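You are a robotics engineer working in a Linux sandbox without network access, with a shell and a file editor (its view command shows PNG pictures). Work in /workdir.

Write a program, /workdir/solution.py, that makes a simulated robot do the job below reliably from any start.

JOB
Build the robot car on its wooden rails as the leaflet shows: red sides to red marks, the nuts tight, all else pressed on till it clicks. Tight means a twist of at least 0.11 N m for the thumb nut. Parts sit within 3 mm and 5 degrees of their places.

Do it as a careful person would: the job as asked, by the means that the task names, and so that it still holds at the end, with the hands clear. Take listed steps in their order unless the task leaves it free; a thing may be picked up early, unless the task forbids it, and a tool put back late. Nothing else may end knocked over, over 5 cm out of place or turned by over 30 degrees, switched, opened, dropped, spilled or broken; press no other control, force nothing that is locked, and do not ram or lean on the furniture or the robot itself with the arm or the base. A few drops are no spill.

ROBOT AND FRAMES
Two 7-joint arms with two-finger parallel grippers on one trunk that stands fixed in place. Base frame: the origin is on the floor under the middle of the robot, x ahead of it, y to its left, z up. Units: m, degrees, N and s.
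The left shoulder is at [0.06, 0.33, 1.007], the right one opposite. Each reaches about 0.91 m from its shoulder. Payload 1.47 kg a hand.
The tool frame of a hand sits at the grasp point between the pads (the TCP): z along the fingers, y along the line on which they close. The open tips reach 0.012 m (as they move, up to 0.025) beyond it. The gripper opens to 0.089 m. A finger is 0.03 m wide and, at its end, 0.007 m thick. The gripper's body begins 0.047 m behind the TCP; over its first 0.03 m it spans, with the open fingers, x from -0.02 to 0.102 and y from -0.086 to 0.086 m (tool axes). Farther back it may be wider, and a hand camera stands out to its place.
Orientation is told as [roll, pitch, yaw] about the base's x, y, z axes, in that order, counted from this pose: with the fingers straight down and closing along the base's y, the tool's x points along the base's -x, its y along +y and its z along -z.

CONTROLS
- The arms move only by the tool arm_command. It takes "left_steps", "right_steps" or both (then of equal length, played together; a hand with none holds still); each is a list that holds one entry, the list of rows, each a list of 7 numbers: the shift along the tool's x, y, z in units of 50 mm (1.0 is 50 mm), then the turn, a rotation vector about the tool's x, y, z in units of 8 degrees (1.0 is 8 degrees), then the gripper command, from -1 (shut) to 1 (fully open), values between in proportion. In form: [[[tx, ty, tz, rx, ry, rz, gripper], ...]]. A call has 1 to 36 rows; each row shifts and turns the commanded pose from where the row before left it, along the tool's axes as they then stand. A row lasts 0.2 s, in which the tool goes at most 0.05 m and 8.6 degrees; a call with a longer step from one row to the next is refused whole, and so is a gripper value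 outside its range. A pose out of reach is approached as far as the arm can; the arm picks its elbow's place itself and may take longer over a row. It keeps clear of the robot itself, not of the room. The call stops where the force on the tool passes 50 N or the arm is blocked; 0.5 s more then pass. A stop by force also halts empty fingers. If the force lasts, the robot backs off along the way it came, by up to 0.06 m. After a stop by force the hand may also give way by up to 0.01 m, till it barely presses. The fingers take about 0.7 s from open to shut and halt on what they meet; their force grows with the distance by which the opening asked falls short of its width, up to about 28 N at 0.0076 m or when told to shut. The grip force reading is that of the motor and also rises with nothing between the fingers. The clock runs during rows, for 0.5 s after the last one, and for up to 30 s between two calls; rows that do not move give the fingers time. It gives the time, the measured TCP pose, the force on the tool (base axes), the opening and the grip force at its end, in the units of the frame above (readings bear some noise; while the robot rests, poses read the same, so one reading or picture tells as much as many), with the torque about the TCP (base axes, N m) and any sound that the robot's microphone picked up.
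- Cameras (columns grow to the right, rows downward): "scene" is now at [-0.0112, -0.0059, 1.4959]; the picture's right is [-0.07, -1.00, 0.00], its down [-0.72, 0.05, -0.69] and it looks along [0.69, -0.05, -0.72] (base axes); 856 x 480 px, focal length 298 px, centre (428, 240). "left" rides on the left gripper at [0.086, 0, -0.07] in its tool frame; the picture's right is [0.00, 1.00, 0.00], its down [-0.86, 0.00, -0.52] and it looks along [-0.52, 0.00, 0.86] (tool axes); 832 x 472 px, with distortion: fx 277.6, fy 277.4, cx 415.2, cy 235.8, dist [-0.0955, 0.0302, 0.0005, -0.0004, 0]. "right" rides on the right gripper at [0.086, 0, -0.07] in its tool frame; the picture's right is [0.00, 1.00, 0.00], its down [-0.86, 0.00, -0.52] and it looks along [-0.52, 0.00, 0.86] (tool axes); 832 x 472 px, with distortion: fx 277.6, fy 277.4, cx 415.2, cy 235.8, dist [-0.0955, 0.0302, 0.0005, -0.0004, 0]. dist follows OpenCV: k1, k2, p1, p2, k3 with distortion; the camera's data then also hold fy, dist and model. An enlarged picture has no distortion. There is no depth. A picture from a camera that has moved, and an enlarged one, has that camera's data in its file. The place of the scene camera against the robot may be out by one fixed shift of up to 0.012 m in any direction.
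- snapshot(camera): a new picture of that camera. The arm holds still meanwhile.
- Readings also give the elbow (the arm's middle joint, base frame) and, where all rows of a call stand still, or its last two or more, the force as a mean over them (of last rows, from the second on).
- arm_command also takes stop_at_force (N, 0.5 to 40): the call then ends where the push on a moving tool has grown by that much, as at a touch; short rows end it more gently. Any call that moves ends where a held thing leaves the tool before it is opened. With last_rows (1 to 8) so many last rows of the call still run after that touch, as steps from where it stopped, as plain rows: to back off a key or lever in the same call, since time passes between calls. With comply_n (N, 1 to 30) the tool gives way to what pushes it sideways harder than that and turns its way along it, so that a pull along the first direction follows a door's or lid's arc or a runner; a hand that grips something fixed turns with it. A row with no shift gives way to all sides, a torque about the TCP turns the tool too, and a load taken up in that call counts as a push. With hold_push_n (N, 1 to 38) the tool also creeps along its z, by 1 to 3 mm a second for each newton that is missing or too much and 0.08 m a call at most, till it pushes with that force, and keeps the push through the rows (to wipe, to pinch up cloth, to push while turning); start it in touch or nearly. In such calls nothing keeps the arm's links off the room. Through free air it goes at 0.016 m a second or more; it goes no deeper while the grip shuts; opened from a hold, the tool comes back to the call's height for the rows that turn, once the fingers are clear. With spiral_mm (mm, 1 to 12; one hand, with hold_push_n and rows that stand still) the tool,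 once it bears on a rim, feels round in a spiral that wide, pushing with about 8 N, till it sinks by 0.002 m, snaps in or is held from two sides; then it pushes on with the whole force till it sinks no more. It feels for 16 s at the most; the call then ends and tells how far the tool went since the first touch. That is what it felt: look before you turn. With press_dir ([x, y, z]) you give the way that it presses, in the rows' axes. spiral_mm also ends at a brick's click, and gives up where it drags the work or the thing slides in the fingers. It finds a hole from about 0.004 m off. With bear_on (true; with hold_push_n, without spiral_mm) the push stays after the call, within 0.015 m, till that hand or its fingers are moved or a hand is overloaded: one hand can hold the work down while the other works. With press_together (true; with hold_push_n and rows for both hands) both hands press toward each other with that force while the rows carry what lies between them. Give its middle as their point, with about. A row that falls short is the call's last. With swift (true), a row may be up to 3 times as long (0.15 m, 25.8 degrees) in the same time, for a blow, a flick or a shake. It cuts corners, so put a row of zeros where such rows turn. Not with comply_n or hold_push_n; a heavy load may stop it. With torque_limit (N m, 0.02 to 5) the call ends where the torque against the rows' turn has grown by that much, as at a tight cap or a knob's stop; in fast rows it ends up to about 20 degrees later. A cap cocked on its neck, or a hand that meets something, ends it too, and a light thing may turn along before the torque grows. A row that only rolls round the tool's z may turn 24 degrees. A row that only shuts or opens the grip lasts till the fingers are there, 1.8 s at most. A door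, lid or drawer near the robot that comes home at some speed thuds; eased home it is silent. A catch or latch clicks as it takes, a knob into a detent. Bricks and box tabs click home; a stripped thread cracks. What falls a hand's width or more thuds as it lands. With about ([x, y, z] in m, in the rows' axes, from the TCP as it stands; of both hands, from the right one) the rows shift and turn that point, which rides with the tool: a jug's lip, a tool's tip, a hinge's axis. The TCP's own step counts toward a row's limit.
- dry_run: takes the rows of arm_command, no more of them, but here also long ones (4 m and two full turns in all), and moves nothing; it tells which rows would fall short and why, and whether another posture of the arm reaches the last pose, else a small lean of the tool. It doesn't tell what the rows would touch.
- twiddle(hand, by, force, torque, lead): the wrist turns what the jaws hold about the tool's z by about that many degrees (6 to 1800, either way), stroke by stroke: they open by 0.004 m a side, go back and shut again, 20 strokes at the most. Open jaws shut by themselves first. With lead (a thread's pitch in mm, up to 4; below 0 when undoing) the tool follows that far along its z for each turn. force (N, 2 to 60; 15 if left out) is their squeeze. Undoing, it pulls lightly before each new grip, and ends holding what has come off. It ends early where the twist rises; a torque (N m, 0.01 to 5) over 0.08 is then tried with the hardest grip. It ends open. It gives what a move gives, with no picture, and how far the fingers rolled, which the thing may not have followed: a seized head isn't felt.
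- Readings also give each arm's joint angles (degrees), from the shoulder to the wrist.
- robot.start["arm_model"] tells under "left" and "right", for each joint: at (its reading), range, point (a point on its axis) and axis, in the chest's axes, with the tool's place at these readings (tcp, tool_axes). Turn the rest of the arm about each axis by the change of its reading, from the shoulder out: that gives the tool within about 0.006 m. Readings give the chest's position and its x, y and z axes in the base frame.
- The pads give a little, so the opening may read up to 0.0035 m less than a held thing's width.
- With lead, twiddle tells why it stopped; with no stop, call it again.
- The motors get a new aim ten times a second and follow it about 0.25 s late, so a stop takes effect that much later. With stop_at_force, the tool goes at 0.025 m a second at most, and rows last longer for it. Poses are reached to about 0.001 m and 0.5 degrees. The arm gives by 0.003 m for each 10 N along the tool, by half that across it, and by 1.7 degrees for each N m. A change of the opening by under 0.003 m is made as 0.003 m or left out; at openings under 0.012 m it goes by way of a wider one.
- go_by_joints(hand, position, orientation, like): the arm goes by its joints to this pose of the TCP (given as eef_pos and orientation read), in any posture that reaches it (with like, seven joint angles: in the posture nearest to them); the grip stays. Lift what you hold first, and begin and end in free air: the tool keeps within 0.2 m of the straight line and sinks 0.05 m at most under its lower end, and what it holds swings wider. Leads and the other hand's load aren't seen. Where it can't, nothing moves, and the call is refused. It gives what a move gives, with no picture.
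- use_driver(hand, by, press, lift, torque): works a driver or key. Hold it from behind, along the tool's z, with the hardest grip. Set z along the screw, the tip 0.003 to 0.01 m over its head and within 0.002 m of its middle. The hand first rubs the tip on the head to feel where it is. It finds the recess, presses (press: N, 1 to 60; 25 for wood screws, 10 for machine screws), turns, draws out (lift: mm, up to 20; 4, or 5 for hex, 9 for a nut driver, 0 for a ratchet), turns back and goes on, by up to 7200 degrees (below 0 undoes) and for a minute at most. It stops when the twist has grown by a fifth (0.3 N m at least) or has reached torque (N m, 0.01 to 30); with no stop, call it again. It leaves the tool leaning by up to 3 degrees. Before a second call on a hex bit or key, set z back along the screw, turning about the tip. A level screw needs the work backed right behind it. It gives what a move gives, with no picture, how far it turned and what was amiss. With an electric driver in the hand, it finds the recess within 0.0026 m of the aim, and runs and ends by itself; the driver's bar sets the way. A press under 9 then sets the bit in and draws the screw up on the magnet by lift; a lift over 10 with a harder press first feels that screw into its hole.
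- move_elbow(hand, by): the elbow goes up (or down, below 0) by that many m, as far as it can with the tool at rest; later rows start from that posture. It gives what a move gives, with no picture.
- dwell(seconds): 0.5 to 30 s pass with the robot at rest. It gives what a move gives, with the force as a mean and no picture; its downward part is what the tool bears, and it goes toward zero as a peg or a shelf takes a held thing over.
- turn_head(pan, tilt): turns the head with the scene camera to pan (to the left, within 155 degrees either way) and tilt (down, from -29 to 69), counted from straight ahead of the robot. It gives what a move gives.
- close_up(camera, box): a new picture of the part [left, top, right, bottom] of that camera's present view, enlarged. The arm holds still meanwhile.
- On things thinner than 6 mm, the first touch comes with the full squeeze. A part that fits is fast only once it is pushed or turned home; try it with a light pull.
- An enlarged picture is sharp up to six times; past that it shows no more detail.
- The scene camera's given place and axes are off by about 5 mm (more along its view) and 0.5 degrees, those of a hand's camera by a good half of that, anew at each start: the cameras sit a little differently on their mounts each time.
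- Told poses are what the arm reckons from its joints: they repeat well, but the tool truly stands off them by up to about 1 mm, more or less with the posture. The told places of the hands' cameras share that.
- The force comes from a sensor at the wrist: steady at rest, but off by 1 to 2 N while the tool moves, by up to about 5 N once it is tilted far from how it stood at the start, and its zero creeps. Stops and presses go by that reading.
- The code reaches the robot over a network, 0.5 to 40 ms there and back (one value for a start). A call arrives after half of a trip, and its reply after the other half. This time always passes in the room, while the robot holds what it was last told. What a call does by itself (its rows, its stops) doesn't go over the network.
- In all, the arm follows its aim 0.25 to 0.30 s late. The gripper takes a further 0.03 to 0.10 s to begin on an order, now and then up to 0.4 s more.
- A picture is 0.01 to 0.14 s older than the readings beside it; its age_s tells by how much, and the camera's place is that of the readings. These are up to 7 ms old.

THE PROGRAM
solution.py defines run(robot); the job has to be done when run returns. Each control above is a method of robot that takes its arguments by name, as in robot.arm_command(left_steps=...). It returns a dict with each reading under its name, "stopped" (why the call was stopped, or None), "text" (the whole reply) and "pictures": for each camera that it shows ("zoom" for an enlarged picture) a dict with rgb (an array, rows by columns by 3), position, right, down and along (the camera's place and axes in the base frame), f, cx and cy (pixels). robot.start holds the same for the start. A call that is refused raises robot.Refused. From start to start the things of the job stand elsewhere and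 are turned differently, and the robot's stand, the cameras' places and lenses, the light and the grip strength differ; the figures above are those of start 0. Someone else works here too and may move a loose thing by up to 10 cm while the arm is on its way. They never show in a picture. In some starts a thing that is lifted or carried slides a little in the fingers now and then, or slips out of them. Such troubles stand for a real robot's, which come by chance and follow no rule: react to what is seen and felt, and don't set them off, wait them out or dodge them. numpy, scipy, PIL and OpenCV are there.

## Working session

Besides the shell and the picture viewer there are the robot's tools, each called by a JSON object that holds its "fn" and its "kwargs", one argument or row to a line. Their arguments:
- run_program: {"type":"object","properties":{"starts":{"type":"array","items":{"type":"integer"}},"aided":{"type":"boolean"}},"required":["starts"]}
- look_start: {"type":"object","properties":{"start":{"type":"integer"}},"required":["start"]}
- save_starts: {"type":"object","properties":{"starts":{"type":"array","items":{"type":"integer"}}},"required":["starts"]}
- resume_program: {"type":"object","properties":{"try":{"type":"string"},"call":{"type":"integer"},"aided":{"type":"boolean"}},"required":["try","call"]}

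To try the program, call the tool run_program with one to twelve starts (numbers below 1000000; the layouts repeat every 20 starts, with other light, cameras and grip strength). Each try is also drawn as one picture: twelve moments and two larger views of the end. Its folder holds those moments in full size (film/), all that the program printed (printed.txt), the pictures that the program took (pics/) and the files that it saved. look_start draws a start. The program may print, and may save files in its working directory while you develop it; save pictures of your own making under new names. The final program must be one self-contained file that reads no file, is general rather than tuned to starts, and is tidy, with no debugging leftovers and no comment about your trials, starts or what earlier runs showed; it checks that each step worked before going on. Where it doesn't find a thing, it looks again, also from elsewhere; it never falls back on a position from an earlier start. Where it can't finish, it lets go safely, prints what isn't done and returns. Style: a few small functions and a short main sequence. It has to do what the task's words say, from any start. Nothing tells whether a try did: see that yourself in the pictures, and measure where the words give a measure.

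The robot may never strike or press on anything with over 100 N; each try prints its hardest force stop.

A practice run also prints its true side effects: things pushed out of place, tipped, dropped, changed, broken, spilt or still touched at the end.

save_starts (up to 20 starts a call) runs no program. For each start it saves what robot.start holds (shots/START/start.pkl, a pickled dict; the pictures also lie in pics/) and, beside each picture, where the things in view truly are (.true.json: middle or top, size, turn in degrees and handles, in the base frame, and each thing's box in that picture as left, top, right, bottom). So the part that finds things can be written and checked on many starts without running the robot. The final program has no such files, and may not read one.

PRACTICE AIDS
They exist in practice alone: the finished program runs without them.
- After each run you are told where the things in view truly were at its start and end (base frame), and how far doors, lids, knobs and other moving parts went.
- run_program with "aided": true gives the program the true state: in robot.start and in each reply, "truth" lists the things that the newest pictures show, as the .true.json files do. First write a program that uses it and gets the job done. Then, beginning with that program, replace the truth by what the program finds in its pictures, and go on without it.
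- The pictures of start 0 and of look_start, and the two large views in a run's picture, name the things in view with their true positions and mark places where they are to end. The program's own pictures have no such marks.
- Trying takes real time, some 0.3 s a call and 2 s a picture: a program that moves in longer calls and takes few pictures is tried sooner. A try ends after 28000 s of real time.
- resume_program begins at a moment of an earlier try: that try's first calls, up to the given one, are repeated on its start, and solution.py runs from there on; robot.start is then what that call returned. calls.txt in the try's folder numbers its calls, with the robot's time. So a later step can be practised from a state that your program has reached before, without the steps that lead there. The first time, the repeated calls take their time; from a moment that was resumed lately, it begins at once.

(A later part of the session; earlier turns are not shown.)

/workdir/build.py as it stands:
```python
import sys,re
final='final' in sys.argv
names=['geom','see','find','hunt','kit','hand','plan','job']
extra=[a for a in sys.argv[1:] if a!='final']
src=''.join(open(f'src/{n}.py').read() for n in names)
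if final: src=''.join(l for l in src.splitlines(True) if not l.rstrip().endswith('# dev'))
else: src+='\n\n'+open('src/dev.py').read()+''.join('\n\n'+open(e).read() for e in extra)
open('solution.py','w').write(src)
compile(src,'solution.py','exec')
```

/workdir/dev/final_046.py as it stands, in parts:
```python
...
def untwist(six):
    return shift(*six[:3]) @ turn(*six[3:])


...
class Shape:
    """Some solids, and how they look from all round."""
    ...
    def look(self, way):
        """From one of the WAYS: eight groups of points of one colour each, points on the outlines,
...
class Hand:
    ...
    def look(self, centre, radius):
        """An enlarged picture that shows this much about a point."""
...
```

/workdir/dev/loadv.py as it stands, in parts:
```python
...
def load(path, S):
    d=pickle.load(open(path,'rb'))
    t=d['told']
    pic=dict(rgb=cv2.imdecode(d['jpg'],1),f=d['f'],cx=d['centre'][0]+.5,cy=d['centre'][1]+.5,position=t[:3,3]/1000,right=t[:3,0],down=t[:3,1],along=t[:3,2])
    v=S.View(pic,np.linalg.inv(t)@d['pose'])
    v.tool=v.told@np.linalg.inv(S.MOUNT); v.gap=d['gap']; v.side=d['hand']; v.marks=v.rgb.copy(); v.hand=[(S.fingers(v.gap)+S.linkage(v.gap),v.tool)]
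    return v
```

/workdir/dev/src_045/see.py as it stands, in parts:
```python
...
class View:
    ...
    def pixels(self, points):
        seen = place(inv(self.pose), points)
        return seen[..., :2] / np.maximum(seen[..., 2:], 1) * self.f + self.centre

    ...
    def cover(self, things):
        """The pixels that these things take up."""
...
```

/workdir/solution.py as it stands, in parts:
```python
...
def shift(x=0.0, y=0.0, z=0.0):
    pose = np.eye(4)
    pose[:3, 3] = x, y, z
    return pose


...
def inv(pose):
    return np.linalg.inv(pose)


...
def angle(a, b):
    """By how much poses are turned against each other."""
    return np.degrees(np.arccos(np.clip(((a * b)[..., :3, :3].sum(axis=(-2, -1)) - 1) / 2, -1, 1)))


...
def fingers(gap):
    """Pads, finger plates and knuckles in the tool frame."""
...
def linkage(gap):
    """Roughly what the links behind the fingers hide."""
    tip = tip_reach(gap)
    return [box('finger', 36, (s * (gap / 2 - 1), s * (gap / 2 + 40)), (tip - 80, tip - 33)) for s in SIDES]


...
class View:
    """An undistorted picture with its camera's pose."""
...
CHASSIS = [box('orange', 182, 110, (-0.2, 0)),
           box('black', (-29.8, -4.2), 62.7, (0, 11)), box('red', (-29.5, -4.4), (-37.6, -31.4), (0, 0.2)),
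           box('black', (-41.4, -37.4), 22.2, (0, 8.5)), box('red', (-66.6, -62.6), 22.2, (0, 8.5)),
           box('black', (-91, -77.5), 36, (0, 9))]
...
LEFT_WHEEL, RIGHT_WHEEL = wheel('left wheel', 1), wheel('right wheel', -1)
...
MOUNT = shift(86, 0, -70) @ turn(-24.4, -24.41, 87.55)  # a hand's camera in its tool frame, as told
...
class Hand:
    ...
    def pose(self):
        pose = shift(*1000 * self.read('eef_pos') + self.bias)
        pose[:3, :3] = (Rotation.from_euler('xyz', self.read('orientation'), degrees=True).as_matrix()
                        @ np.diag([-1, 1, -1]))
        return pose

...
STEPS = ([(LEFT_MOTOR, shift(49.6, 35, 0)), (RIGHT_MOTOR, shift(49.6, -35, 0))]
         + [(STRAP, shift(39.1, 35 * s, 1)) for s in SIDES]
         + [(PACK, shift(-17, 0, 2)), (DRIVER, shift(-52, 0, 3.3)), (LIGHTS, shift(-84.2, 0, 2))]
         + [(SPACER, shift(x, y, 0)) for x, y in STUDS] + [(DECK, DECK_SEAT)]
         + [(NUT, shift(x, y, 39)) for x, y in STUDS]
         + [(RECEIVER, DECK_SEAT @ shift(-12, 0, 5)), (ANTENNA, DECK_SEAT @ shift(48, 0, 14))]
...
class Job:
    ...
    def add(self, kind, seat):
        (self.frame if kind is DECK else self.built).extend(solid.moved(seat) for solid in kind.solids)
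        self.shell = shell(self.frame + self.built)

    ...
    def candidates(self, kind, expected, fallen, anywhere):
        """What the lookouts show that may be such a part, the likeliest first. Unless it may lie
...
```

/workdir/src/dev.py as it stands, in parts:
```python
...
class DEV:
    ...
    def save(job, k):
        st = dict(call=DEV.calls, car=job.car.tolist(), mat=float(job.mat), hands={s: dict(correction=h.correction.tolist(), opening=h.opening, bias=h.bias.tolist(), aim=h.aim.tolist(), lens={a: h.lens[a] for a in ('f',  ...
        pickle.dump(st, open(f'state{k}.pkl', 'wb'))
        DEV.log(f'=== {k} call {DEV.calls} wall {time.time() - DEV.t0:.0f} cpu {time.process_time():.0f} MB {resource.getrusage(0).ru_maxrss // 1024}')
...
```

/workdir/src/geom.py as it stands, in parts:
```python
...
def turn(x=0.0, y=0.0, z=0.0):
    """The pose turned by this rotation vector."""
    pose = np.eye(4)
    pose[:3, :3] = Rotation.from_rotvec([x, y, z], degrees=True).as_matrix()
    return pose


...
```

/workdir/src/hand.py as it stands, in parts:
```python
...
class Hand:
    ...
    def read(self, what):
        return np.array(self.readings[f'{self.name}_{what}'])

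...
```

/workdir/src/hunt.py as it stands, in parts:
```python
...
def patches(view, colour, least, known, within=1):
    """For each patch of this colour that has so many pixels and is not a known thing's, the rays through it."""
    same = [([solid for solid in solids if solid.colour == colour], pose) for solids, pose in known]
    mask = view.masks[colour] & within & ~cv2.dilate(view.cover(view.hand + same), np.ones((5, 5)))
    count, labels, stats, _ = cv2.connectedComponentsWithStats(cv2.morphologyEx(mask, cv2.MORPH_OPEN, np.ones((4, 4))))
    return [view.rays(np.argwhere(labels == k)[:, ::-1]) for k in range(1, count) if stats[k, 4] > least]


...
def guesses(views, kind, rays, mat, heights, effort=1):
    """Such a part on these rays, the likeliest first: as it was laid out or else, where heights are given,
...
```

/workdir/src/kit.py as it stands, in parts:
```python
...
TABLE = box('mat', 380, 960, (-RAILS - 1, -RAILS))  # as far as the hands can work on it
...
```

View /workdir/runs/046_start101/film.png

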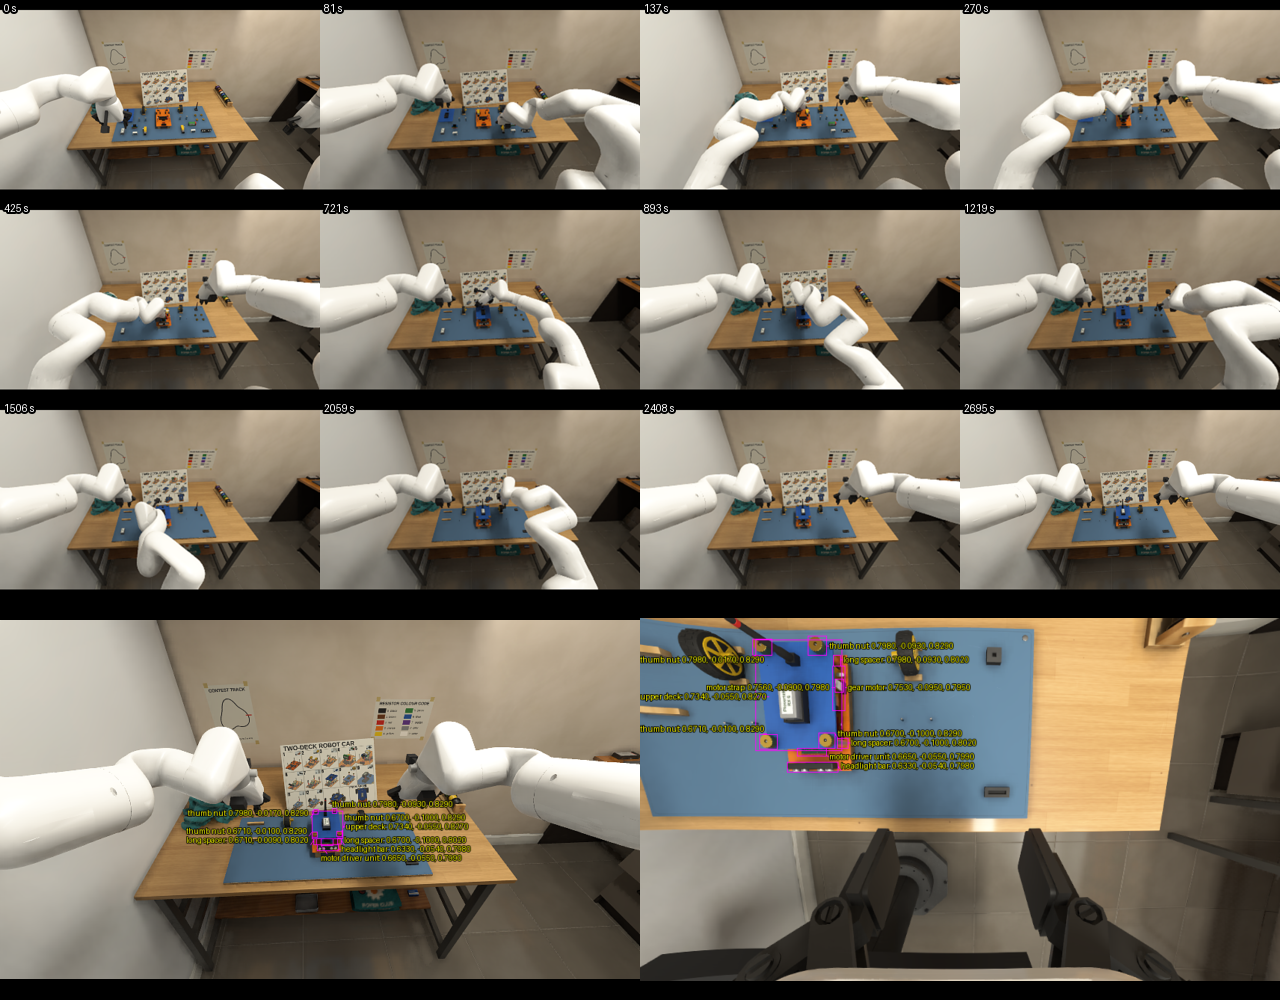

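```bash
cd /workdir; python3 - <<'E'
L=[l.split() for l in open('runs/046_start101/calls.txt')]
import itertools
out=[]
for k,g in itertools.groupby([l for l in L if float(l[1])>1750],key=lambda l:l[3]):
    g=list(g); out.append(f'{g[0][0]}@{g[0][1]}:{k[:3]}x{len(g)}')
print(' '.join(out[:150]))
E
ls runs/046_start101/pics | grep png | sort -n | tail -130 | tr '\n' ' '
```

```text
1094@1750.4:armx63 1157@1828.3:clox1 1158@1831.3:armx1 1159@1831.3:clox2 1161@1835.4:armx1 1162@1835.5:clox1 1163@1837.2:armx1 1164@1837.2:clox1 1165@1841.0:dryx1 1166@1843.6:armx1 1167@1843.6:clox1 1168@1845.9:armx4 1172@1853.0:clox1 1173@1855.2:armx1 1174@1855.2:clox1 1175@1856.7:armx10 1185@1872.9:clox2 1187@1876.7:armx2 1189@1879.7:clox1 1190@1881.5:armx1 1191@1881.5:clox1 1192@1886.2:dryx1 1193@1888.6:armx1 1194@1888.6:clox1 1195@1890.8:armx4 1199@1897.5:clox1 1200@1900.2:armx11 1211@1920.0:go_x1 1212@1921.5:dwex1 1213@1921.5:clox2 1215@1926.0:armx1 1216@1926.0:clox1 1217@1927.8:armx1 1218@1927.8:clox1 1219@1932.0:dryx1 1220@1936.4:armx1 1221@1936.4:clox1 1222@1938.9:armx5 1227@1955.3:clox1 1228@1958.0:armx5 1233@1965.5:clox4 1237@1976.3:armx1 1238@1976.3:clox1 1239@1978.1:armx1 1240@1978.1:clox1 1241@1980.5:dryx1 1242@1984.9:armx1 1243@1984.9:clox1 1244@1987.4:armx5 1249@2003.7:clox1 1250@2006.3:armx5 1255@2013.8:clox4 1259@2024.7:armx1 1260@2024.8:clox1 1261@2026.5:armx1 1262@2026.5:clox1 1263@2028.8:dryx1 1264@2033.0:armx1 1265@2033.0:clox1 1266@2035.5:armx5 1271@2051.8:clox1 1272@2054.7:armx5 1277@2062.2:clox4 1281@2073.0:armx1 1282@2073.0:clox1 1283@2074.8:armx1 1284@2074.8:clox1 1285@2077.5:dryx1 1286@2081.6:armx1 1287@2081.6:clox1 1288@2084.1:armx5 1293@2100.6:clox1 1294@2103.3:armx5 1299@2110.8:clox4 1303@2123.1:armx1 1304@2123.1:clox1 1305@2124.9:armx1 1306@2124.9:clox1 1307@2127.7:dryx1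 1308@2131.8:armx1 1309@2131.8:clox1 1310@2134.3:armx5 1315@2150.8:clox1 1316@2153.7:armx5 1321@2161.2:clox4 1325@2173.8:armx1 1326@2173.8:clox1 1327@2175.6:armx1 1328@2175.6:clox1 1329@2178.5:dryx1 1330@2182.9:armx1 1331@2182.9:clox1 1332@2185.4:armx5 1337@2201.4:clox1 1338@2204.1:armx5 1343@2211.5:clox4 1347@2220.3:armx1 1348@2220.3:clox1 1349@2222.1:armx1 1350@2222.1:clox1 1351@2224.2:dryx1 1352@2228.4:armx1 1353@2228.4:clox1 1354@2230.8:armx5 1359@2247.2:clox1 1360@2250.1:armx5 1365@2257.5:clox4 1369@2267.8:armx1 1370@2267.8:clox1 1371@2269.6:armx1 1372@2269.6:clox1 1373@2271.8:dryx1 1374@2276.2:armx1 1375@2276.2:clox1 1376@2278.7:armx5 1381@2294.7:clox1 1382@2297.4:armx5 1387@2304.9:clox4 1391@2315.3:armx1 1392@2315.4:clox1 1393@2317.1:armx1 1394@2317.2:clox1 1395@2319.1:dryx1 1396@2323.3:armx1 1397@2323.3:clox1 1398@2325.8:armx5 1403@2342.0:clox1 1404@2345.0:armx5 1409@2352.5:clox4 1413@2363.9:armx1 1414@2363.9:clox1 1415@2365.7:armx1 1416@2365.7:clox1 1417@2368.6:dryx1 1418@2372.8:armx1 1419@2372.8:clox1 1420@2375.3:armx5 1425@2391.5:clox1 1426@2394.3:armx5 1431@2401.8:clox4 1435@2412.0:armx1 1436@2412.0:clox1 1437@2413.8:armx1 1438@2413.8:clox1 1439@2416.1:dryx1 1440@2420.4:armx1 1441@2420.5:clox1 1442@2423.0:armx5 1447@2439.4:clox1 1448@2442.2:armx5
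1262_zoom.png 1267_zoom.png 1281_zoom.png 1282_zoom.png 1284_zoom.png 1286_zoom.png 1289_zoom.png 1296_zoom.png 1302_zoom.png 1303_zoom.png 1304_zoom.png 1305_zoom.png 1307_zoom.png 1309_zoom.png 1312_zoom.png 1318_zoom.png 1324_zoom.png 1325_zoom.png 1326_zoom.png 1327_zoom.png 1329_zoom.png 1331_zoom.png 1334_zoom.png 1340_zoom.png 1347_zoom.png 1348_zoom.png 1349_zoom.png 1350_zoom.png 1352_zoom.png 1354_zoom.png 1357_zoom.png 1363_zoom.png 1369_zoom.png 1370_zoom.png 1371_zoom.png 1372_zoom.png 1374_zoom.png 1376_zoom.png 1379_zoom.png 1385_zoom.png 1391_zoom.png 1392_zoom.png 1393_zoom.png 1395_zoom.png 1397_zoom.png 1399_zoom.png 1402_zoom.png 1408_zoom.png 1414_zoom.png 1415_zoom.png 1416_zoom.png 1417_zoom.png 1419_zoom.png 1421_zoom.png 1424_zoom.png 1430_zoom.png 1436_zoom.png 1437_zoom.png 1438_zoom.png 1439_zoom.png 1441_zoom.png 1443_zoom.png 1446_zoom.png 1453_zoom.png 1459_zoom.png 1460_zoom.png 1461_zoom.png 1462_zoom.png 1464_zoom.png 1466_zoom.png 1469_zoom.png 1475_zoom.png 1481_zoom.png 1482_zoom.png 1483_zoom.png 1484_zoom.png 1486_zoom.png 1488_zoom.png 1491_zoom.png 1497_zoom.png 1503_zoom.png 1504_zoom.png 1505_zoom.png 1507_zoom.png 1509_zoom.png 1511_zoom.png 1514_zoom.png 1520_zoom.png 1526_zoom.png 1527_zoom.png 1528_zoom.png 1529_zoom.png 1531_zoom.png 1533_zoom.png 1536_zoom.png 1542_zoom.png 1548_zoom.png 1549_zoom.png 1550_zoom.png 1551_zoom.png 1553_zoom.png 1555_zoom.png 1558_zoom.png 1565_zoom.png 1571_zoom.png 1572_zoom.png 1573_zoom.png 1574_zoom.png 1576_zoom.png 1578_zoom.png 1581_zoom.png 1587_zoom.png 1593_zoom.png 1594_zoom.png 1595_zoom.png 1596_zoom.png 1598_zoom.png 1600_zoom.png 1603_zoom.png 1609_zoom.png 1615_zoom.png 1616_zoom.png 1617_zoom.png 1618_zoom.png 1620_zoom.png 1622_zoom.png 1625_zoom.png 1632_zoom.png 1638_zoom.png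 1639_zoom.png 
```

```bash
cd /workdir; cat > dev/sheet.py <<'E'
# sheet.py out cols scale RUN first last : contact sheet of a final run's pics
import sys,os,re,json
from PIL import Image, ImageDraw
out,cols,scale,run,a,b=sys.argv[1],int(sys.argv[2]),float(sys.argv[3]),sys.argv[4],int(sys.argv[5]),int(sys.argv[6])
d=f'/workdir/runs/{run}/pics/'
fs=sorted([f for f in os.listdir(d) if f.endswith('png') and a<=int(f.split('_')[0])<=b],key=lambda f:int(f.split('_')[0]))
w,h=int(832*scale),int(472*scale); S=Image.new('RGB',(cols*w,-(-len(fs)//cols)*h))
for k,f in enumerate(fs):
    im=Image.open(d+f).convert('RGB').resize((w,h)); j=json.load(open(d+f[:-3]+'json'))
    ImageDraw.Draw(im).text((3,3),f+' '+str([round(1000*x) for x in j.get('position',[])]),fill=(255,0,255)); S.paste(im,(k%cols*w,k//cols*h))
S.save(out)
E
python3 dev/sheet.py /tmp/a.png 4 0.42 046_start101 1281 1363
```

```text
(no output)
```

View /tmp/a.png

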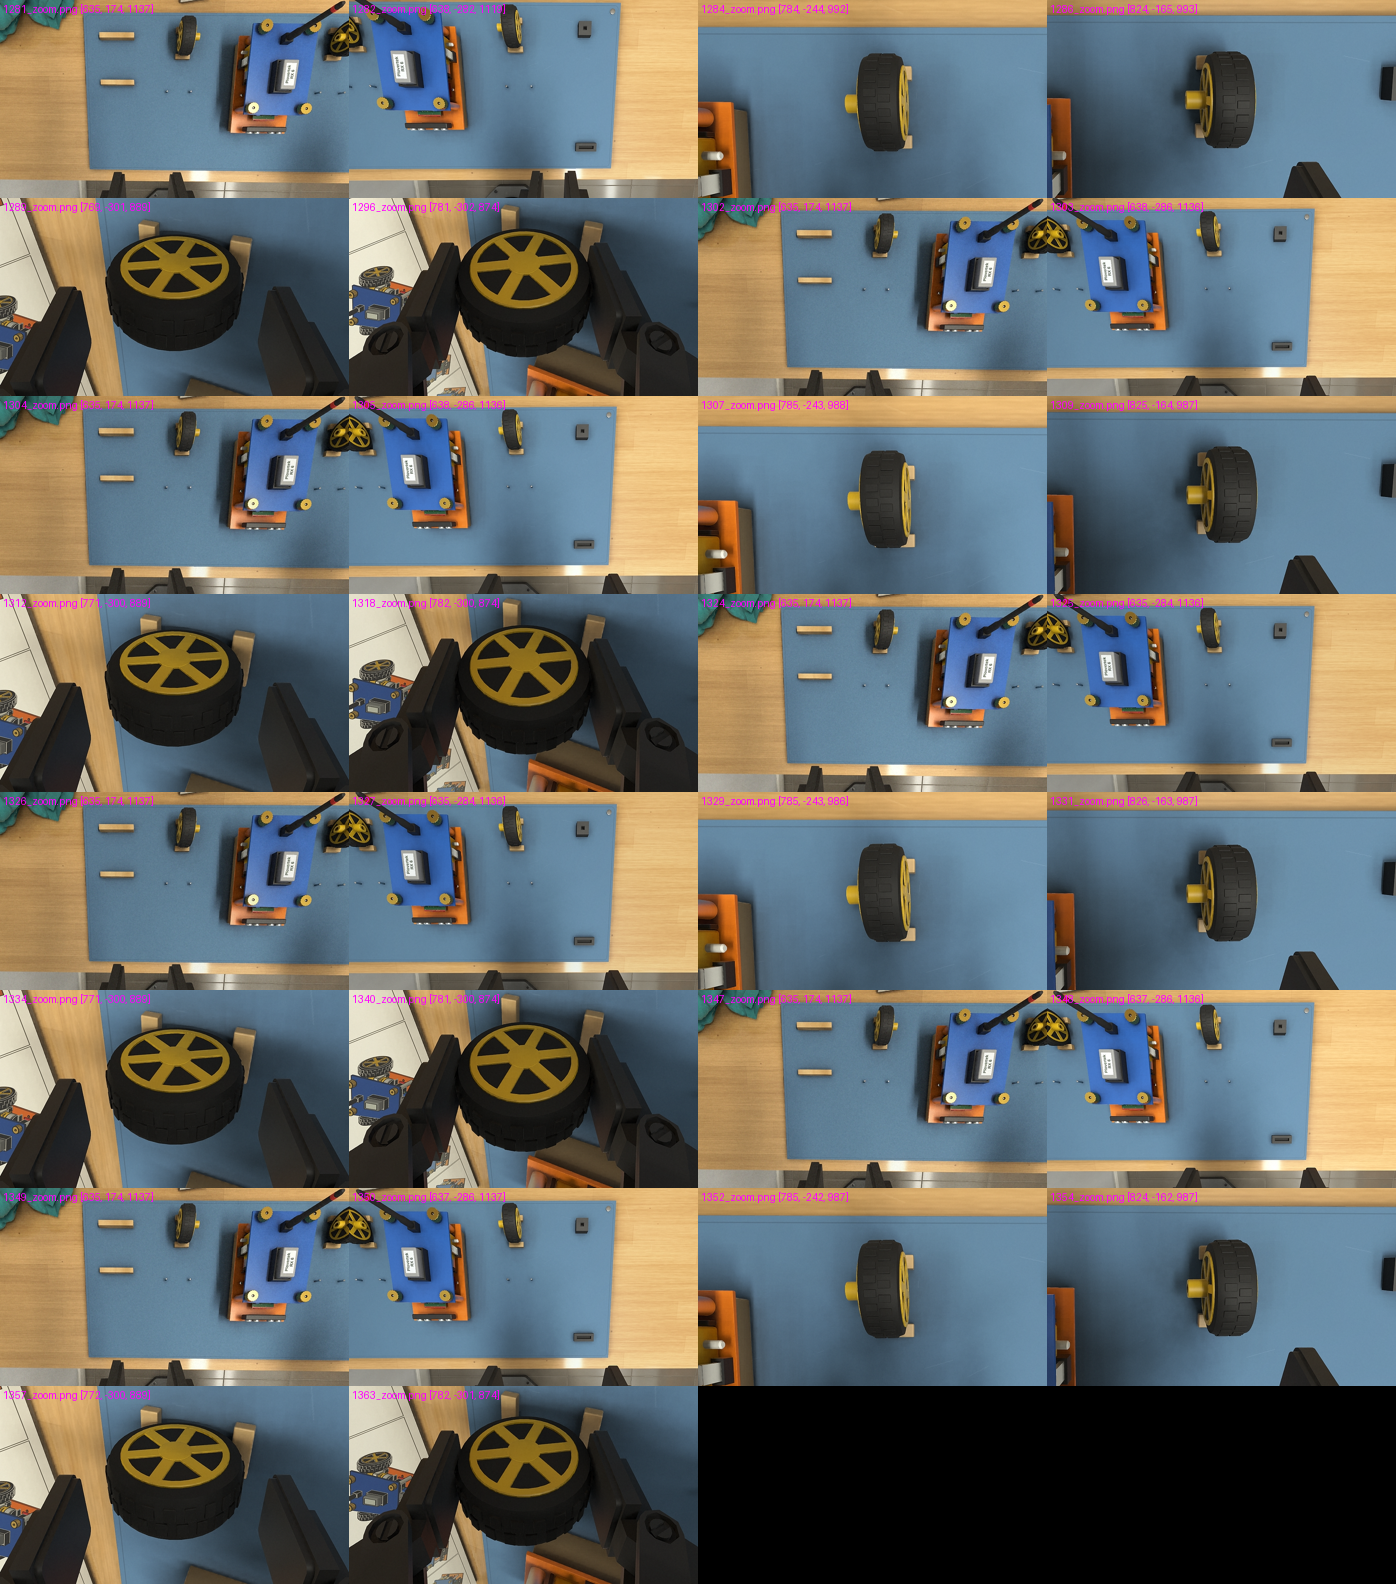

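```bash
cd /workdir; python3 dev/sheet.py /tmp/a.png 3 0.55 046_start101 1235 1282; sed -n '1205,1236p' runs/046_start101/calls.txt | tr '\n' ';'; ls runs/046_start101/pics | grep png | sort -n | awk -F_ '$1>1200 && $1<1283' | tr '\n' ' '
```

```text
1205 1909.0 s arm_command;1206 1910.7 s arm_command;1207 1911.5 s arm_command;1208 1913.0 s arm_command;1209 1915.0 s arm_command;1210 1917.6 s arm_command;1211 1920.0 s go_by_joints;1212 1921.5 s dwell;1213 1921.5 s close_up;1214 1921.6 s close_up;1215 1926.0 s arm_command;1216 1926.0 s close_up;1217 1927.8 s arm_command;1218 1927.8 s close_up;1219 1932.0 s dry_run;1220 1936.4 s arm_command;1221 1936.4 s close_up;1222 1938.9 s arm_command;1223 1940.0 s arm_command;1224 1941.4 s arm_command;1225 1948.2 s arm_command;1226 1955.3 s arm_command;1227 1955.3 s close_up;1228 1958.0 s arm_command;1229 1958.8 s arm_command;1230 1959.9 s arm_command;1231 1961.9 s arm_command;1232 1965.4 s arm_command;1233 1965.5 s close_up;1234 1965.5 s close_up;1235 1972.8 s close_up;1236 1972.9 s close_up;1224_zoom.png 1226_zoom.png 1227_zoom.png 1229_zoom.png 1231_zoom.png 1234_zoom.png 1240_zoom.png 1242_zoom.png 1253_zoom.png 1254_zoom.png 1257_zoom.png 1259_zoom.png 1262_zoom.png 1267_zoom.png 1281_zoom.png 1282_zoom.png 
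```

View /tmp/a.png

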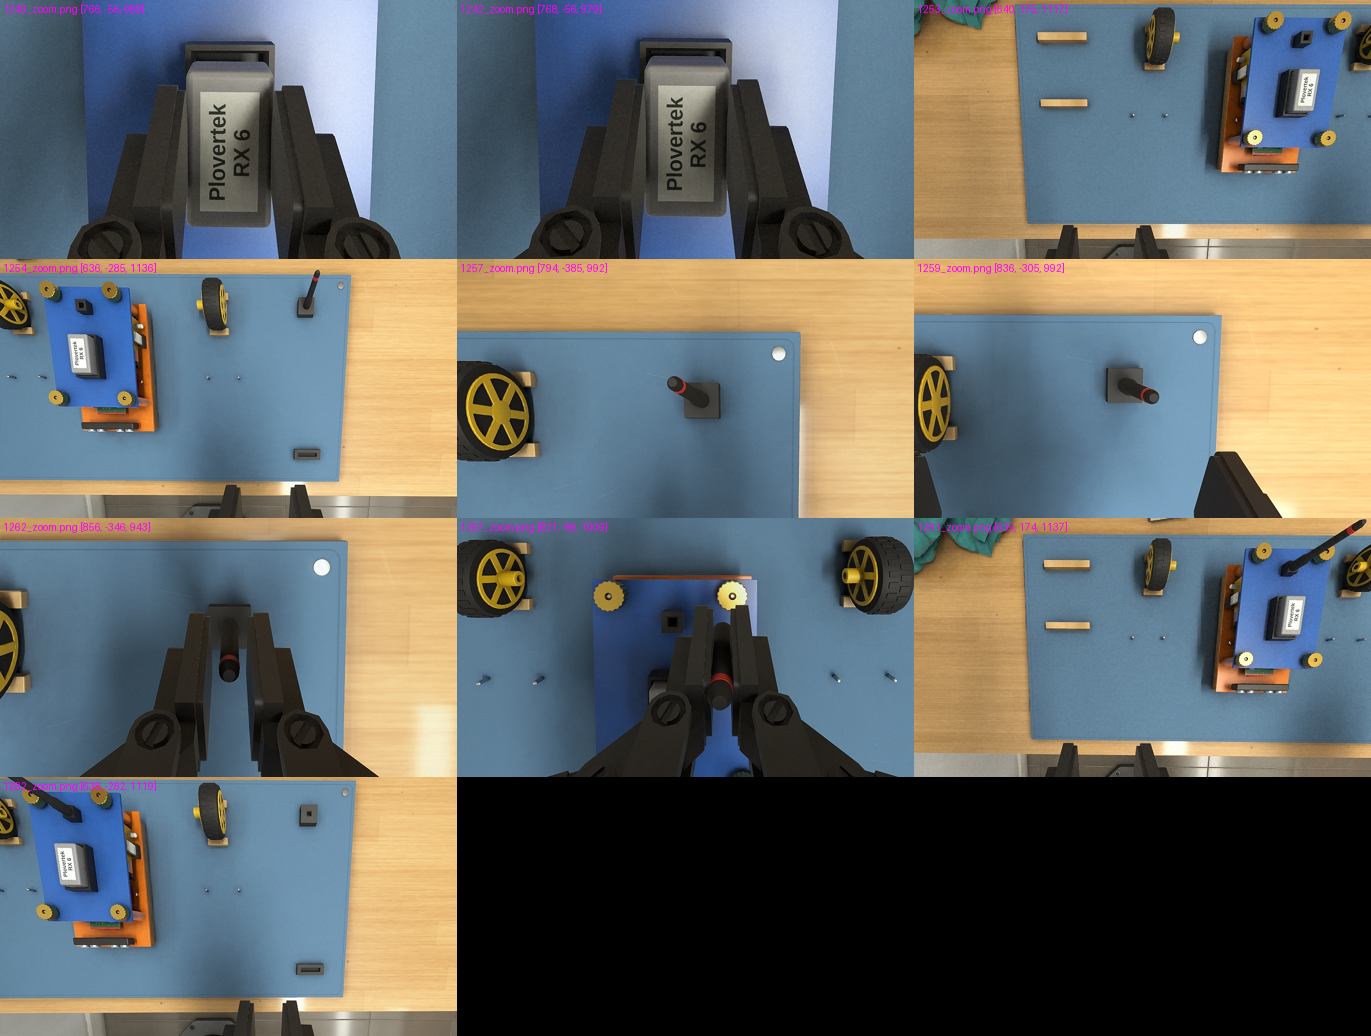

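```bash
cd /workdir; python3 build.py; cat > /tmp/t6.py <<'E'
import sys,types,os,json; sys.path.insert(0,'/workdir/dev'); sys.path.insert(0,'/workdir'); os.chdir('/tmp')
import solution as S
from solution import *
DEV.log=lambda *a: print(*a)
def P(run,n):
    d=f'/workdir/runs/{run}/pics/{n:03d}_zoom'; j=json.load(open(d+'.json')); j['rgb']=np.array(Image.open(d+'.png').convert('RGB'))
    v=View(j); v.tool=v.told@inv(MOUNT); v.hand=[(fingers(40)+linkage(40),v.tool)]; v.n=n; return v
if __name__=='__main__':
    job=Job.__new__(Job); job.car=shift(717,-55,783.5); job.mat=750.5; job.frame=list(CHASSIS); job.built=[]
    for k,s in STEPS[:18]: job.add(k,s)
    job.views=[P('046_start101',1281),P('046_start101',1282)]
    for v in job.views: v.car=job.car
    seat=STEPS[18][1]; exp=job.car@shift(y=150)@seat
    for t in range(8):
        job.first_views={}
        fs=job.candidates(LEFT_WHEEL,exp,False,False)
        print('   ',[(round(float(f.likeness),2),round(float(angle(f.pose@LEFT_WHEEL.alike,exp).min()))) for f in fs])
E
python3 /tmp/t6.py
```

```text
find left wheel 1281 3  0.68[810.  90. 782.] 0.63[ 811. -204.  782.] 0.31[800.  98. 783.]
    [(0.6, 0), (0.55, 179), (0.23, 30)]
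find left wheel 1281 4  0.67[810.  90. 782.] 0.65[ 811. -204.  783.] 0.30[801. 101. 780.] 0.29[ 799. -210.  782.]
    [(0.59, 1), (0.57, 179), (0.22, 29), (0.21, 19)]
find left wheel 1281 4  0.66[811.  90. 781.] 0.61[ 812. -203.  781.] 0.31[801.  99. 782.] 0.29[ 801. -211.  780.]
    [(0.58, 0), (0.53, 179), (0.23, 30), (0.21, 1)]
find left wheel 1281 4  0.68[810.  90. 782.] 0.65[ 811. -204.  783.] 0.29[801.  98. 781.] 0.29[ 801. -211.  781.]
    [(0.6, 0), (0.57, 179), (0.21, 33), (0.21, 1)]
find left wheel 1281 4  0.69[810.  90. 783.] 0.61[ 812. -203.  781.] 0.31[800.  99. 783.] 0.29[ 801. -212.  780.]
    [(0.61, 0), (0.53, 179), (0.23, 30), (0.21, 17)]
find left wheel 1281 4  0.69[810.  90. 782.] 0.63[ 811. -203.  783.] 0.30[801. 101. 781.] 0.28[ 801. -212.  780.]
    [(0.61, 0), (0.55, 179), (0.22, 29), (0.2, 18)]
find left wheel 1281 4  0.69[810.  90. 782.] 0.64[ 811. -203.  782.] 0.31[800.  99. 783.] 0.29[ 801. -211.  780.]
    [(0.61, 0), (0.56, 179), (0.23, 30), (0.21, 1)]
find left wheel 1281 3  0.66[811.  89. 781.] 0.61[ 812. -203.  781.] 0.30[800. 100. 782.]
    [(0.58, 1), (0.53, 179), (0.22, 29)]
```

```bash
cd /workdir; cat > /tmp/t7.py <<'E'
from t6 import *
job=Job.__new__(Job); job.car=shift(717,-55,783.5); job.mat=750.5; job.frame=list(CHASSIS); job.built=[]
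for k,s in STEPS[:18]: job.add(k,s)
v=P('046_start101',1281); kind=LEFT_WHEEL; least=max(40, np.prod(np.sort(kind.size)[:2]) / 6)
print(kind.colour, least)
ps=patches(v,kind.colour,least,[job.whole],v.cover([([TABLE],job.car)]))
print([(v.pixels(r[:,1]).mean(0).round(),len(r)) for r in ps])
r=max(ps,key=lambda r:-abs(v.pixels(r[:,1]).mean(0)[0]-440))
for effort in 1,3:
    t=time.time(); res=[guesses([v],kind,r,job.mat,None,effort)[0] for _ in range(150)]
    L=np.array([f.likeness for f in res]); A=np.array([angle(f.pose@kind.alike,turn()).min() for f in res])
    print(effort,(time.time()-t)/150,np.sort(L)[:12],A[np.argsort(L)][:12].round(),np.median(L))
E
cd /tmp; python3 t7.py; grep -c . /workdir/runs/046_start101/calls.txt; cat /workdir/runs/046_start101/pics/1282_zoom.json | head -c 600
```

```text
black 394.33500000000004
[(array([446.,  87.]), 3437), (array([792., 115.]), 1678), (array([546., 212.]), 2638)]
1 0.05596880594889323 [0.57 0.57 0.57 0.57 0.57 0.57 0.57 0.57 0.57 0.57 0.57 0.57] [0. 0. 0. 0. 0. 1. 0. 0. 0. 0. 1. 1.] 0.6013967722805169
3 0.07921760082244873 [0.57 0.57 0.57 0.58 0.58 0.59 0.59 0.59 0.59 0.59 0.59 0.59] [0. 1. 0. 0. 0. 0. 0. 0. 0. 0. 0. 0.] 0.605327164988887
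1564
{"position": [0.6381, -0.2821, 1.1188], "right": [-0.002, -1.0, 0.0087], "down": [-0.9848, 0.0035, 0.1733], "along": [-0.1733, -0.0081, -0.9848], "f": 397.5, "cx": 489.0, "cy": 367.3, "age_s": 0.037}
```

```bash
cd /tmp; cat > /tmp/t8.py <<'E'
import sys,json; sys.path.insert(0,'/workdir/dev')
import final_046 as S
from final_046 import *
from PIL import Image
np.set_printoptions(precision=2,suppress=True)
def pic(run,n):
    d=f'/workdir/runs/{run}/pics/{n:03d}_zoom'; j=json.load(open(d+'.json')); j['rgb']=np.array(Image.open(d+'.png').convert('RGB')); return j
def P(run,n,gap=26,corr=np.eye(4)):
    v=View(pic(run,n),corr); v.tool=v.told@inv(MOUNT); v.hand=[(fingers(gap)+linkage(gap),v.tool)]; return v
job=Job.__new__(Job); job.frame=list(CHASSIS); job.built=[]
for k,s in STEPS[:18]: job.add(k,s)
R=np.random.default_rng(5); seat=STEPS[18][1]
for t in range(25):
    Shape.look.cache_clear()
    job.mat=750.5+R.normal()*2; job.car=shift(717+R.normal(),-55+R.normal(),job.mat+33)@turn(z=R.normal())
    job.views=[P('046_start101',n,R.uniform(15,89),untwist(R.normal(size=6)*[2,2,2,.3,.3,.3])) for n in (1281,1282)]
    for v in job.views: v.car=job.car
    job.first_views={}; exp=job.car@shift(y=150)@seat
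    fs=job.candidates(LEFT_WHEEL,exp,False,False)
    print([(round(float(f.score),2),int(f.pose[1,3]),round(float(angle(f.pose@LEFT_WHEEL.alike,exp).min()))) for f in fs])
E
python3 t8.py
```

```text
[(0.64, 91, 1), (0.61, -206, 180), (0.29, 108, 30), (0.29, -220, 113)]
[(0.67, 99, 0), (0.61, -204, 179), (0.3, 111, 28)]
[(0.66, 94, 1), (0.62, -208, 177), (0.31, 105, 28)]
[(0.65, 93, 1), (0.62, -209, 180), (0.3, -208, 149)]
[(0.64, 99, 1), (0.61, -205, 178), (0.28, 108, 19)]
[(0.63, 98, 2), (0.61, -208, 178)]
[(0.66, 95, 1), (0.65, -210, 179), (0.3, 97, 32)]
[(0.65, 91, 0), (0.64, -213, 180)]
[(0.62, 91, 2), (0.64, -210, 180)]
[(0.63, 98, 0), (0.62, -204, 179)]
[(0.62, 88, 0), (0.65, -205, 179), (0.3, 108, 28), (0.31, -228, 169)]
[(0.59, 94, 3), (0.66, -214, 177), (0.3, 100, 25)]
[(0.7, 96, 1), (0.58, -207, 180), (0.28, -203, 12)]
[(0.66, 96, 1), (0.62, -205, 180), (0.29, 112, 21)]
[(0.69, 94, 1), (0.63, -207, 179), (0.29, 106, 20)]
[(0.67, 98, 2), (0.63, -209, 180), (0.31, 100, 33)]
[(0.61, 99, 0), (0.6, -206, 180)]
[(0.65, 101, 2), (0.65, -206, 178), (0.29, -197, 149)]
[(0.65, 97, 1), (0.68, -212, 179)]
[(0.65, 97, 0), (0.64, -208, 179), (0.31, 105, 29)]
[(0.64, 95, 1), (0.62, -211, 179), (0.29, 98, 30)]
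[(0.61, 94, 2), (0.58, -211, 180)]
[(0.63, 95, 1), (0.68, -209, 178), (0.3, 102, 6)]
[(0.68, 95, 0), (0.61, -204, 179)]
[(0.59, 92, 1), (0.67, -213, 180), (0.28, -207, 149)]
```

```bash
cd /workdir; python3 - <<'E'
import glob,os,json
for r in sorted(glob.glob('runs/046_*')):
    L=[l.split() for l in open(r+'/calls.txt')]
    fs=sorted([f for f in os.listdir(r+'/pics') if f.endswith('zoom.json')],key=lambda f:int(f.split('_')[0]))
    ups=[i for i,l in enumerate(L) if l[3]=='close_up']; pos={i:[round(1000*x) for x in json.load(open(f'{r}/pics/{f}'))['position']] for i,f in zip(ups,fs)}
    print(r,len(ups),len(fs))
    for i,l in enumerate(L):
        if l[3]=='go_by_joints': print('  ',l[0],' '.join(f'{L[k][3][:3]}@{float(L[k][1])-float(l[1]):.1f}{pos.get(k,"")}'.replace(', ',',') for k in range(i-1,min(i+8,len(L)))))
E
```

```text
runs/046_start100 156 156
   521 arm@-2.5 go_@0.0 dwe@1.5 clo@1.5[638,174,1136] clo@1.5[640,-285,1135] arm@7.1 clo@7.1[676,-401,992] arm@8.9 clo@8.9[716,-331,992]
   896 arm@-2.3 go_@0.0 dwe@1.5 clo@1.5[638,174,1136] clo@1.6[637,-285,1136] arm@9.5 clo@9.5[724,-401,990] arm@11.3 clo@11.3[764,-330,992]
runs/046_start101 270 270
   973 arm@-3.4 go_@0.0 dwe@1.5 clo@1.5[638,173,1137] clo@1.6[636,-285,1135] arm@12.7 clo@12.7[724,-400,991] arm@14.5 clo@14.5[763,-329,992]
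   1211 arm@-2.4 go_@0.0 dwe@1.5 clo@1.5[635,174,1137] clo@1.6[638,-282,1119] arm@6.0 clo@6.0[784,-244,992] arm@7.8 clo@7.8[824,-165,993]
runs/046_start102 163 163
   916 arm@-2.7 go_@0.0 dwe@1.6 clo@1.6[638,174,1136] clo@1.6[637,-285,1134] arm@13.0 clo@13.0[724,-401,990] arm@14.8 clo@14.8[764,-328,991]
   1152 arm@-2.8 go_@0.0 dwe@1.5 clo@1.5[638,173,1136] clo@1.6[640,-285,1116] arm@4.1 arm@6.9 clo@6.9[788,132,990] arm@8.7
runs/046_start103 156 156
   892 arm@-3.3 go_@0.0 dwe@1.6 clo@1.6[635,174,1136] clo@1.7[636,-286,1134] arm@8.2 clo@8.3[721,-401,989] arm@10.1 clo@10.2[761,-330,991]
   1130 arm@-2.4 go_@0.0 dwe@1.6 clo@1.6[636,173,1136] clo@1.7[639,-286,1117] arm@4.4 arm@7.3 clo@7.3[784,134,989] arm@9.2
runs/046_start104 156 156
   888 arm@-3.2 go_@0.0 dwe@1.5 clo@1.6[635,176,1136] clo@1.6[634,-284,1134] arm@21.5 clo@21.5[722,-360,991] arm@23.4 clo@23.4[763,-279,991]
   1126 arm@-2.4 go_@0.0 dwe@1.5 clo@1.5[634,175,1136] clo@1.5[637,-284,1116] arm@4.2 arm@7.0 clo@7.0[785,135,990] arm@8.8
runs/046_start105 171 171
   566 arm@-2.5 go_@0.0 dwe@1.5 clo@1.5[637,176,1135] clo@1.6[637,-285,1134] arm@6.3 clo@6.4[725,-359,991] arm@8.2 clo@8.2[765,-278,991]
   753 arm@-2.4 go_@0.0 dwe@1.5 clo@1.6[637,176,1135] clo@1.6[637,-285,1135] arm@7.0 clo@7.0[674,-400,992] arm@8.8 clo@8.9[714,-328,990]
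runs/046_start106 169 169
   562 arm@-2.9 go_@0.0 dwe@1.5 clo@1.5[639,173,1138] clo@1.5[637,-284,1134] arm@20.6 clo@20.6[723,-359,991] arm@22.3 clo@22.3[762,-279,991]
   933 arm@-2.6 go_@0.0 dwe@1.5 clo@1.5[639,173,1138] clo@1.6[637,-286,1134] arm@13.4 clo@13.4[723,-400,991] arm@15.2 clo@15.2[764,-330,991]
   1240 arm@-2.2 go_@0.0 dwe@1.5
```

```bash
cd /tmp; cat > /tmp/t9.py <<'E'
exec(open('/tmp/t8.py').read().split('R=np.random')[0])
R=np.random.default_rng(5); v=P('046_start101',1281); A=[]; B=[]
for t in range(20000):
    car=shift(717+R.normal(),-55+R.normal(),783.5+R.normal())@turn(z=R.normal()); v.pose=v.told@untwist(R.normal(size=6)*[2,2,2,.3,.3,.3])
    m=v.cover([([TABLE],car)]); A.append((m.sum(),m[60:110,430:460].mean()))
A=np.array(A); print(np.sort(A[:,0])[:5],np.median(A[:,0]),np.sort(A[:,1])[:5])
E
python3 t9.py; cd /workdir; python3 dev/sheet.py /tmp/a.png 1 1 046_start101 1281 1282; ls runs/046_start101/pics | sort -n | head -20 | tr '\n' ' '
```

```text
[309292. 309951. 310593. 310630. 310687.] 321052.5 [1. 1. 1. 1. 1.]
000_left.json 000_left.png 000_right.json 000_right.png 000_scene.json 000_scene.png 007_zoom.json 007_zoom.png 009_zoom.json 009_zoom.png 016_zoom.json 016_zoom.png 018_zoom.json 018_zoom.png 020_zoom.json 020_zoom.png 021_zoom.json 021_zoom.png 024_zoom.json 024_zoom.png 
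```

View /tmp/a.png

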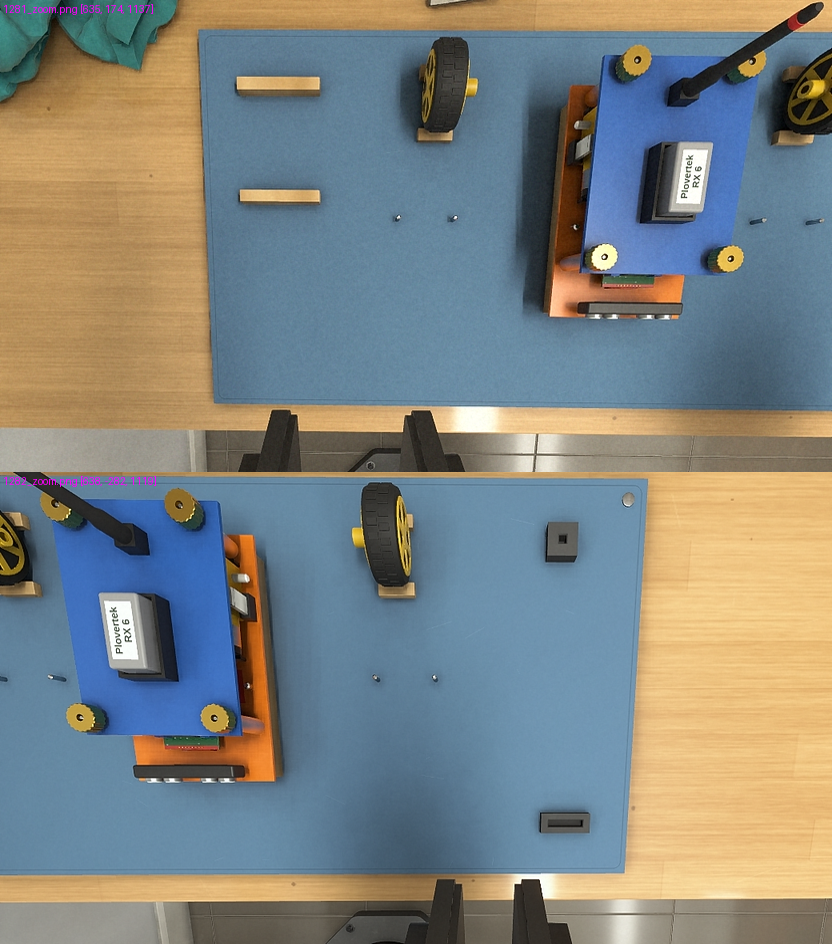

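```bash
cd /tmp; cat > /tmp/t10.py <<'E'
exec(open('/tmp/t8.py').read().split('R=np.random')[0])
seed=int(sys.argv[1]); S.DICE=np.random.default_rng(seed)
R=np.random.default_rng(seed); v=P('046_start101',1281); kind=LEFT_WHEEL; out=[]
for t in range(40):
    Shape.look.cache_clear()
    job.mat=750.5+R.normal()*1.5; job.car=shift(717+R.normal(),-55+R.normal(),job.mat+33); v.pose=v.told@untwist(R.normal(size=6)*[2,2,2,.3,.3,.3])
    ps=patches(v,'black',394,[job.whole],v.cover([([TABLE],job.car)])); r=max(ps,key=lambda r:-abs(v.pixels(r[:,1]).mean(0)[0]-440))
    for k in range(40):
        f=guesses([v],kind,r,job.mat,None)[0]; out.append((f.likeness,angle(f.pose@kind.alike,turn()).min()))
out=np.array(out); print(len(out),out[np.argsort(out[:,0])[:8]].round(2).tolist())
E
export OMP_NUM_THREADS=1 OPENBLAS_NUM_THREADS=1; (python3 t10.py 1 & python3 t10.py 2; wait)
```

```text
1600 [[0.37, 178.92], [0.49, 0.84], [0.49, 0.61], [0.49, 0.73], [0.49, 0.72], [0.49, 0.77], [0.49, 0.81], [0.5, 0.82]]
1600 [[0.38, 179.94], [0.4, 178.58], [0.4, 179.11], [0.47, 0.04], [0.47, 0.69], [0.47, 0.15], [0.47, 0.23], [0.48, 0.15]]
```

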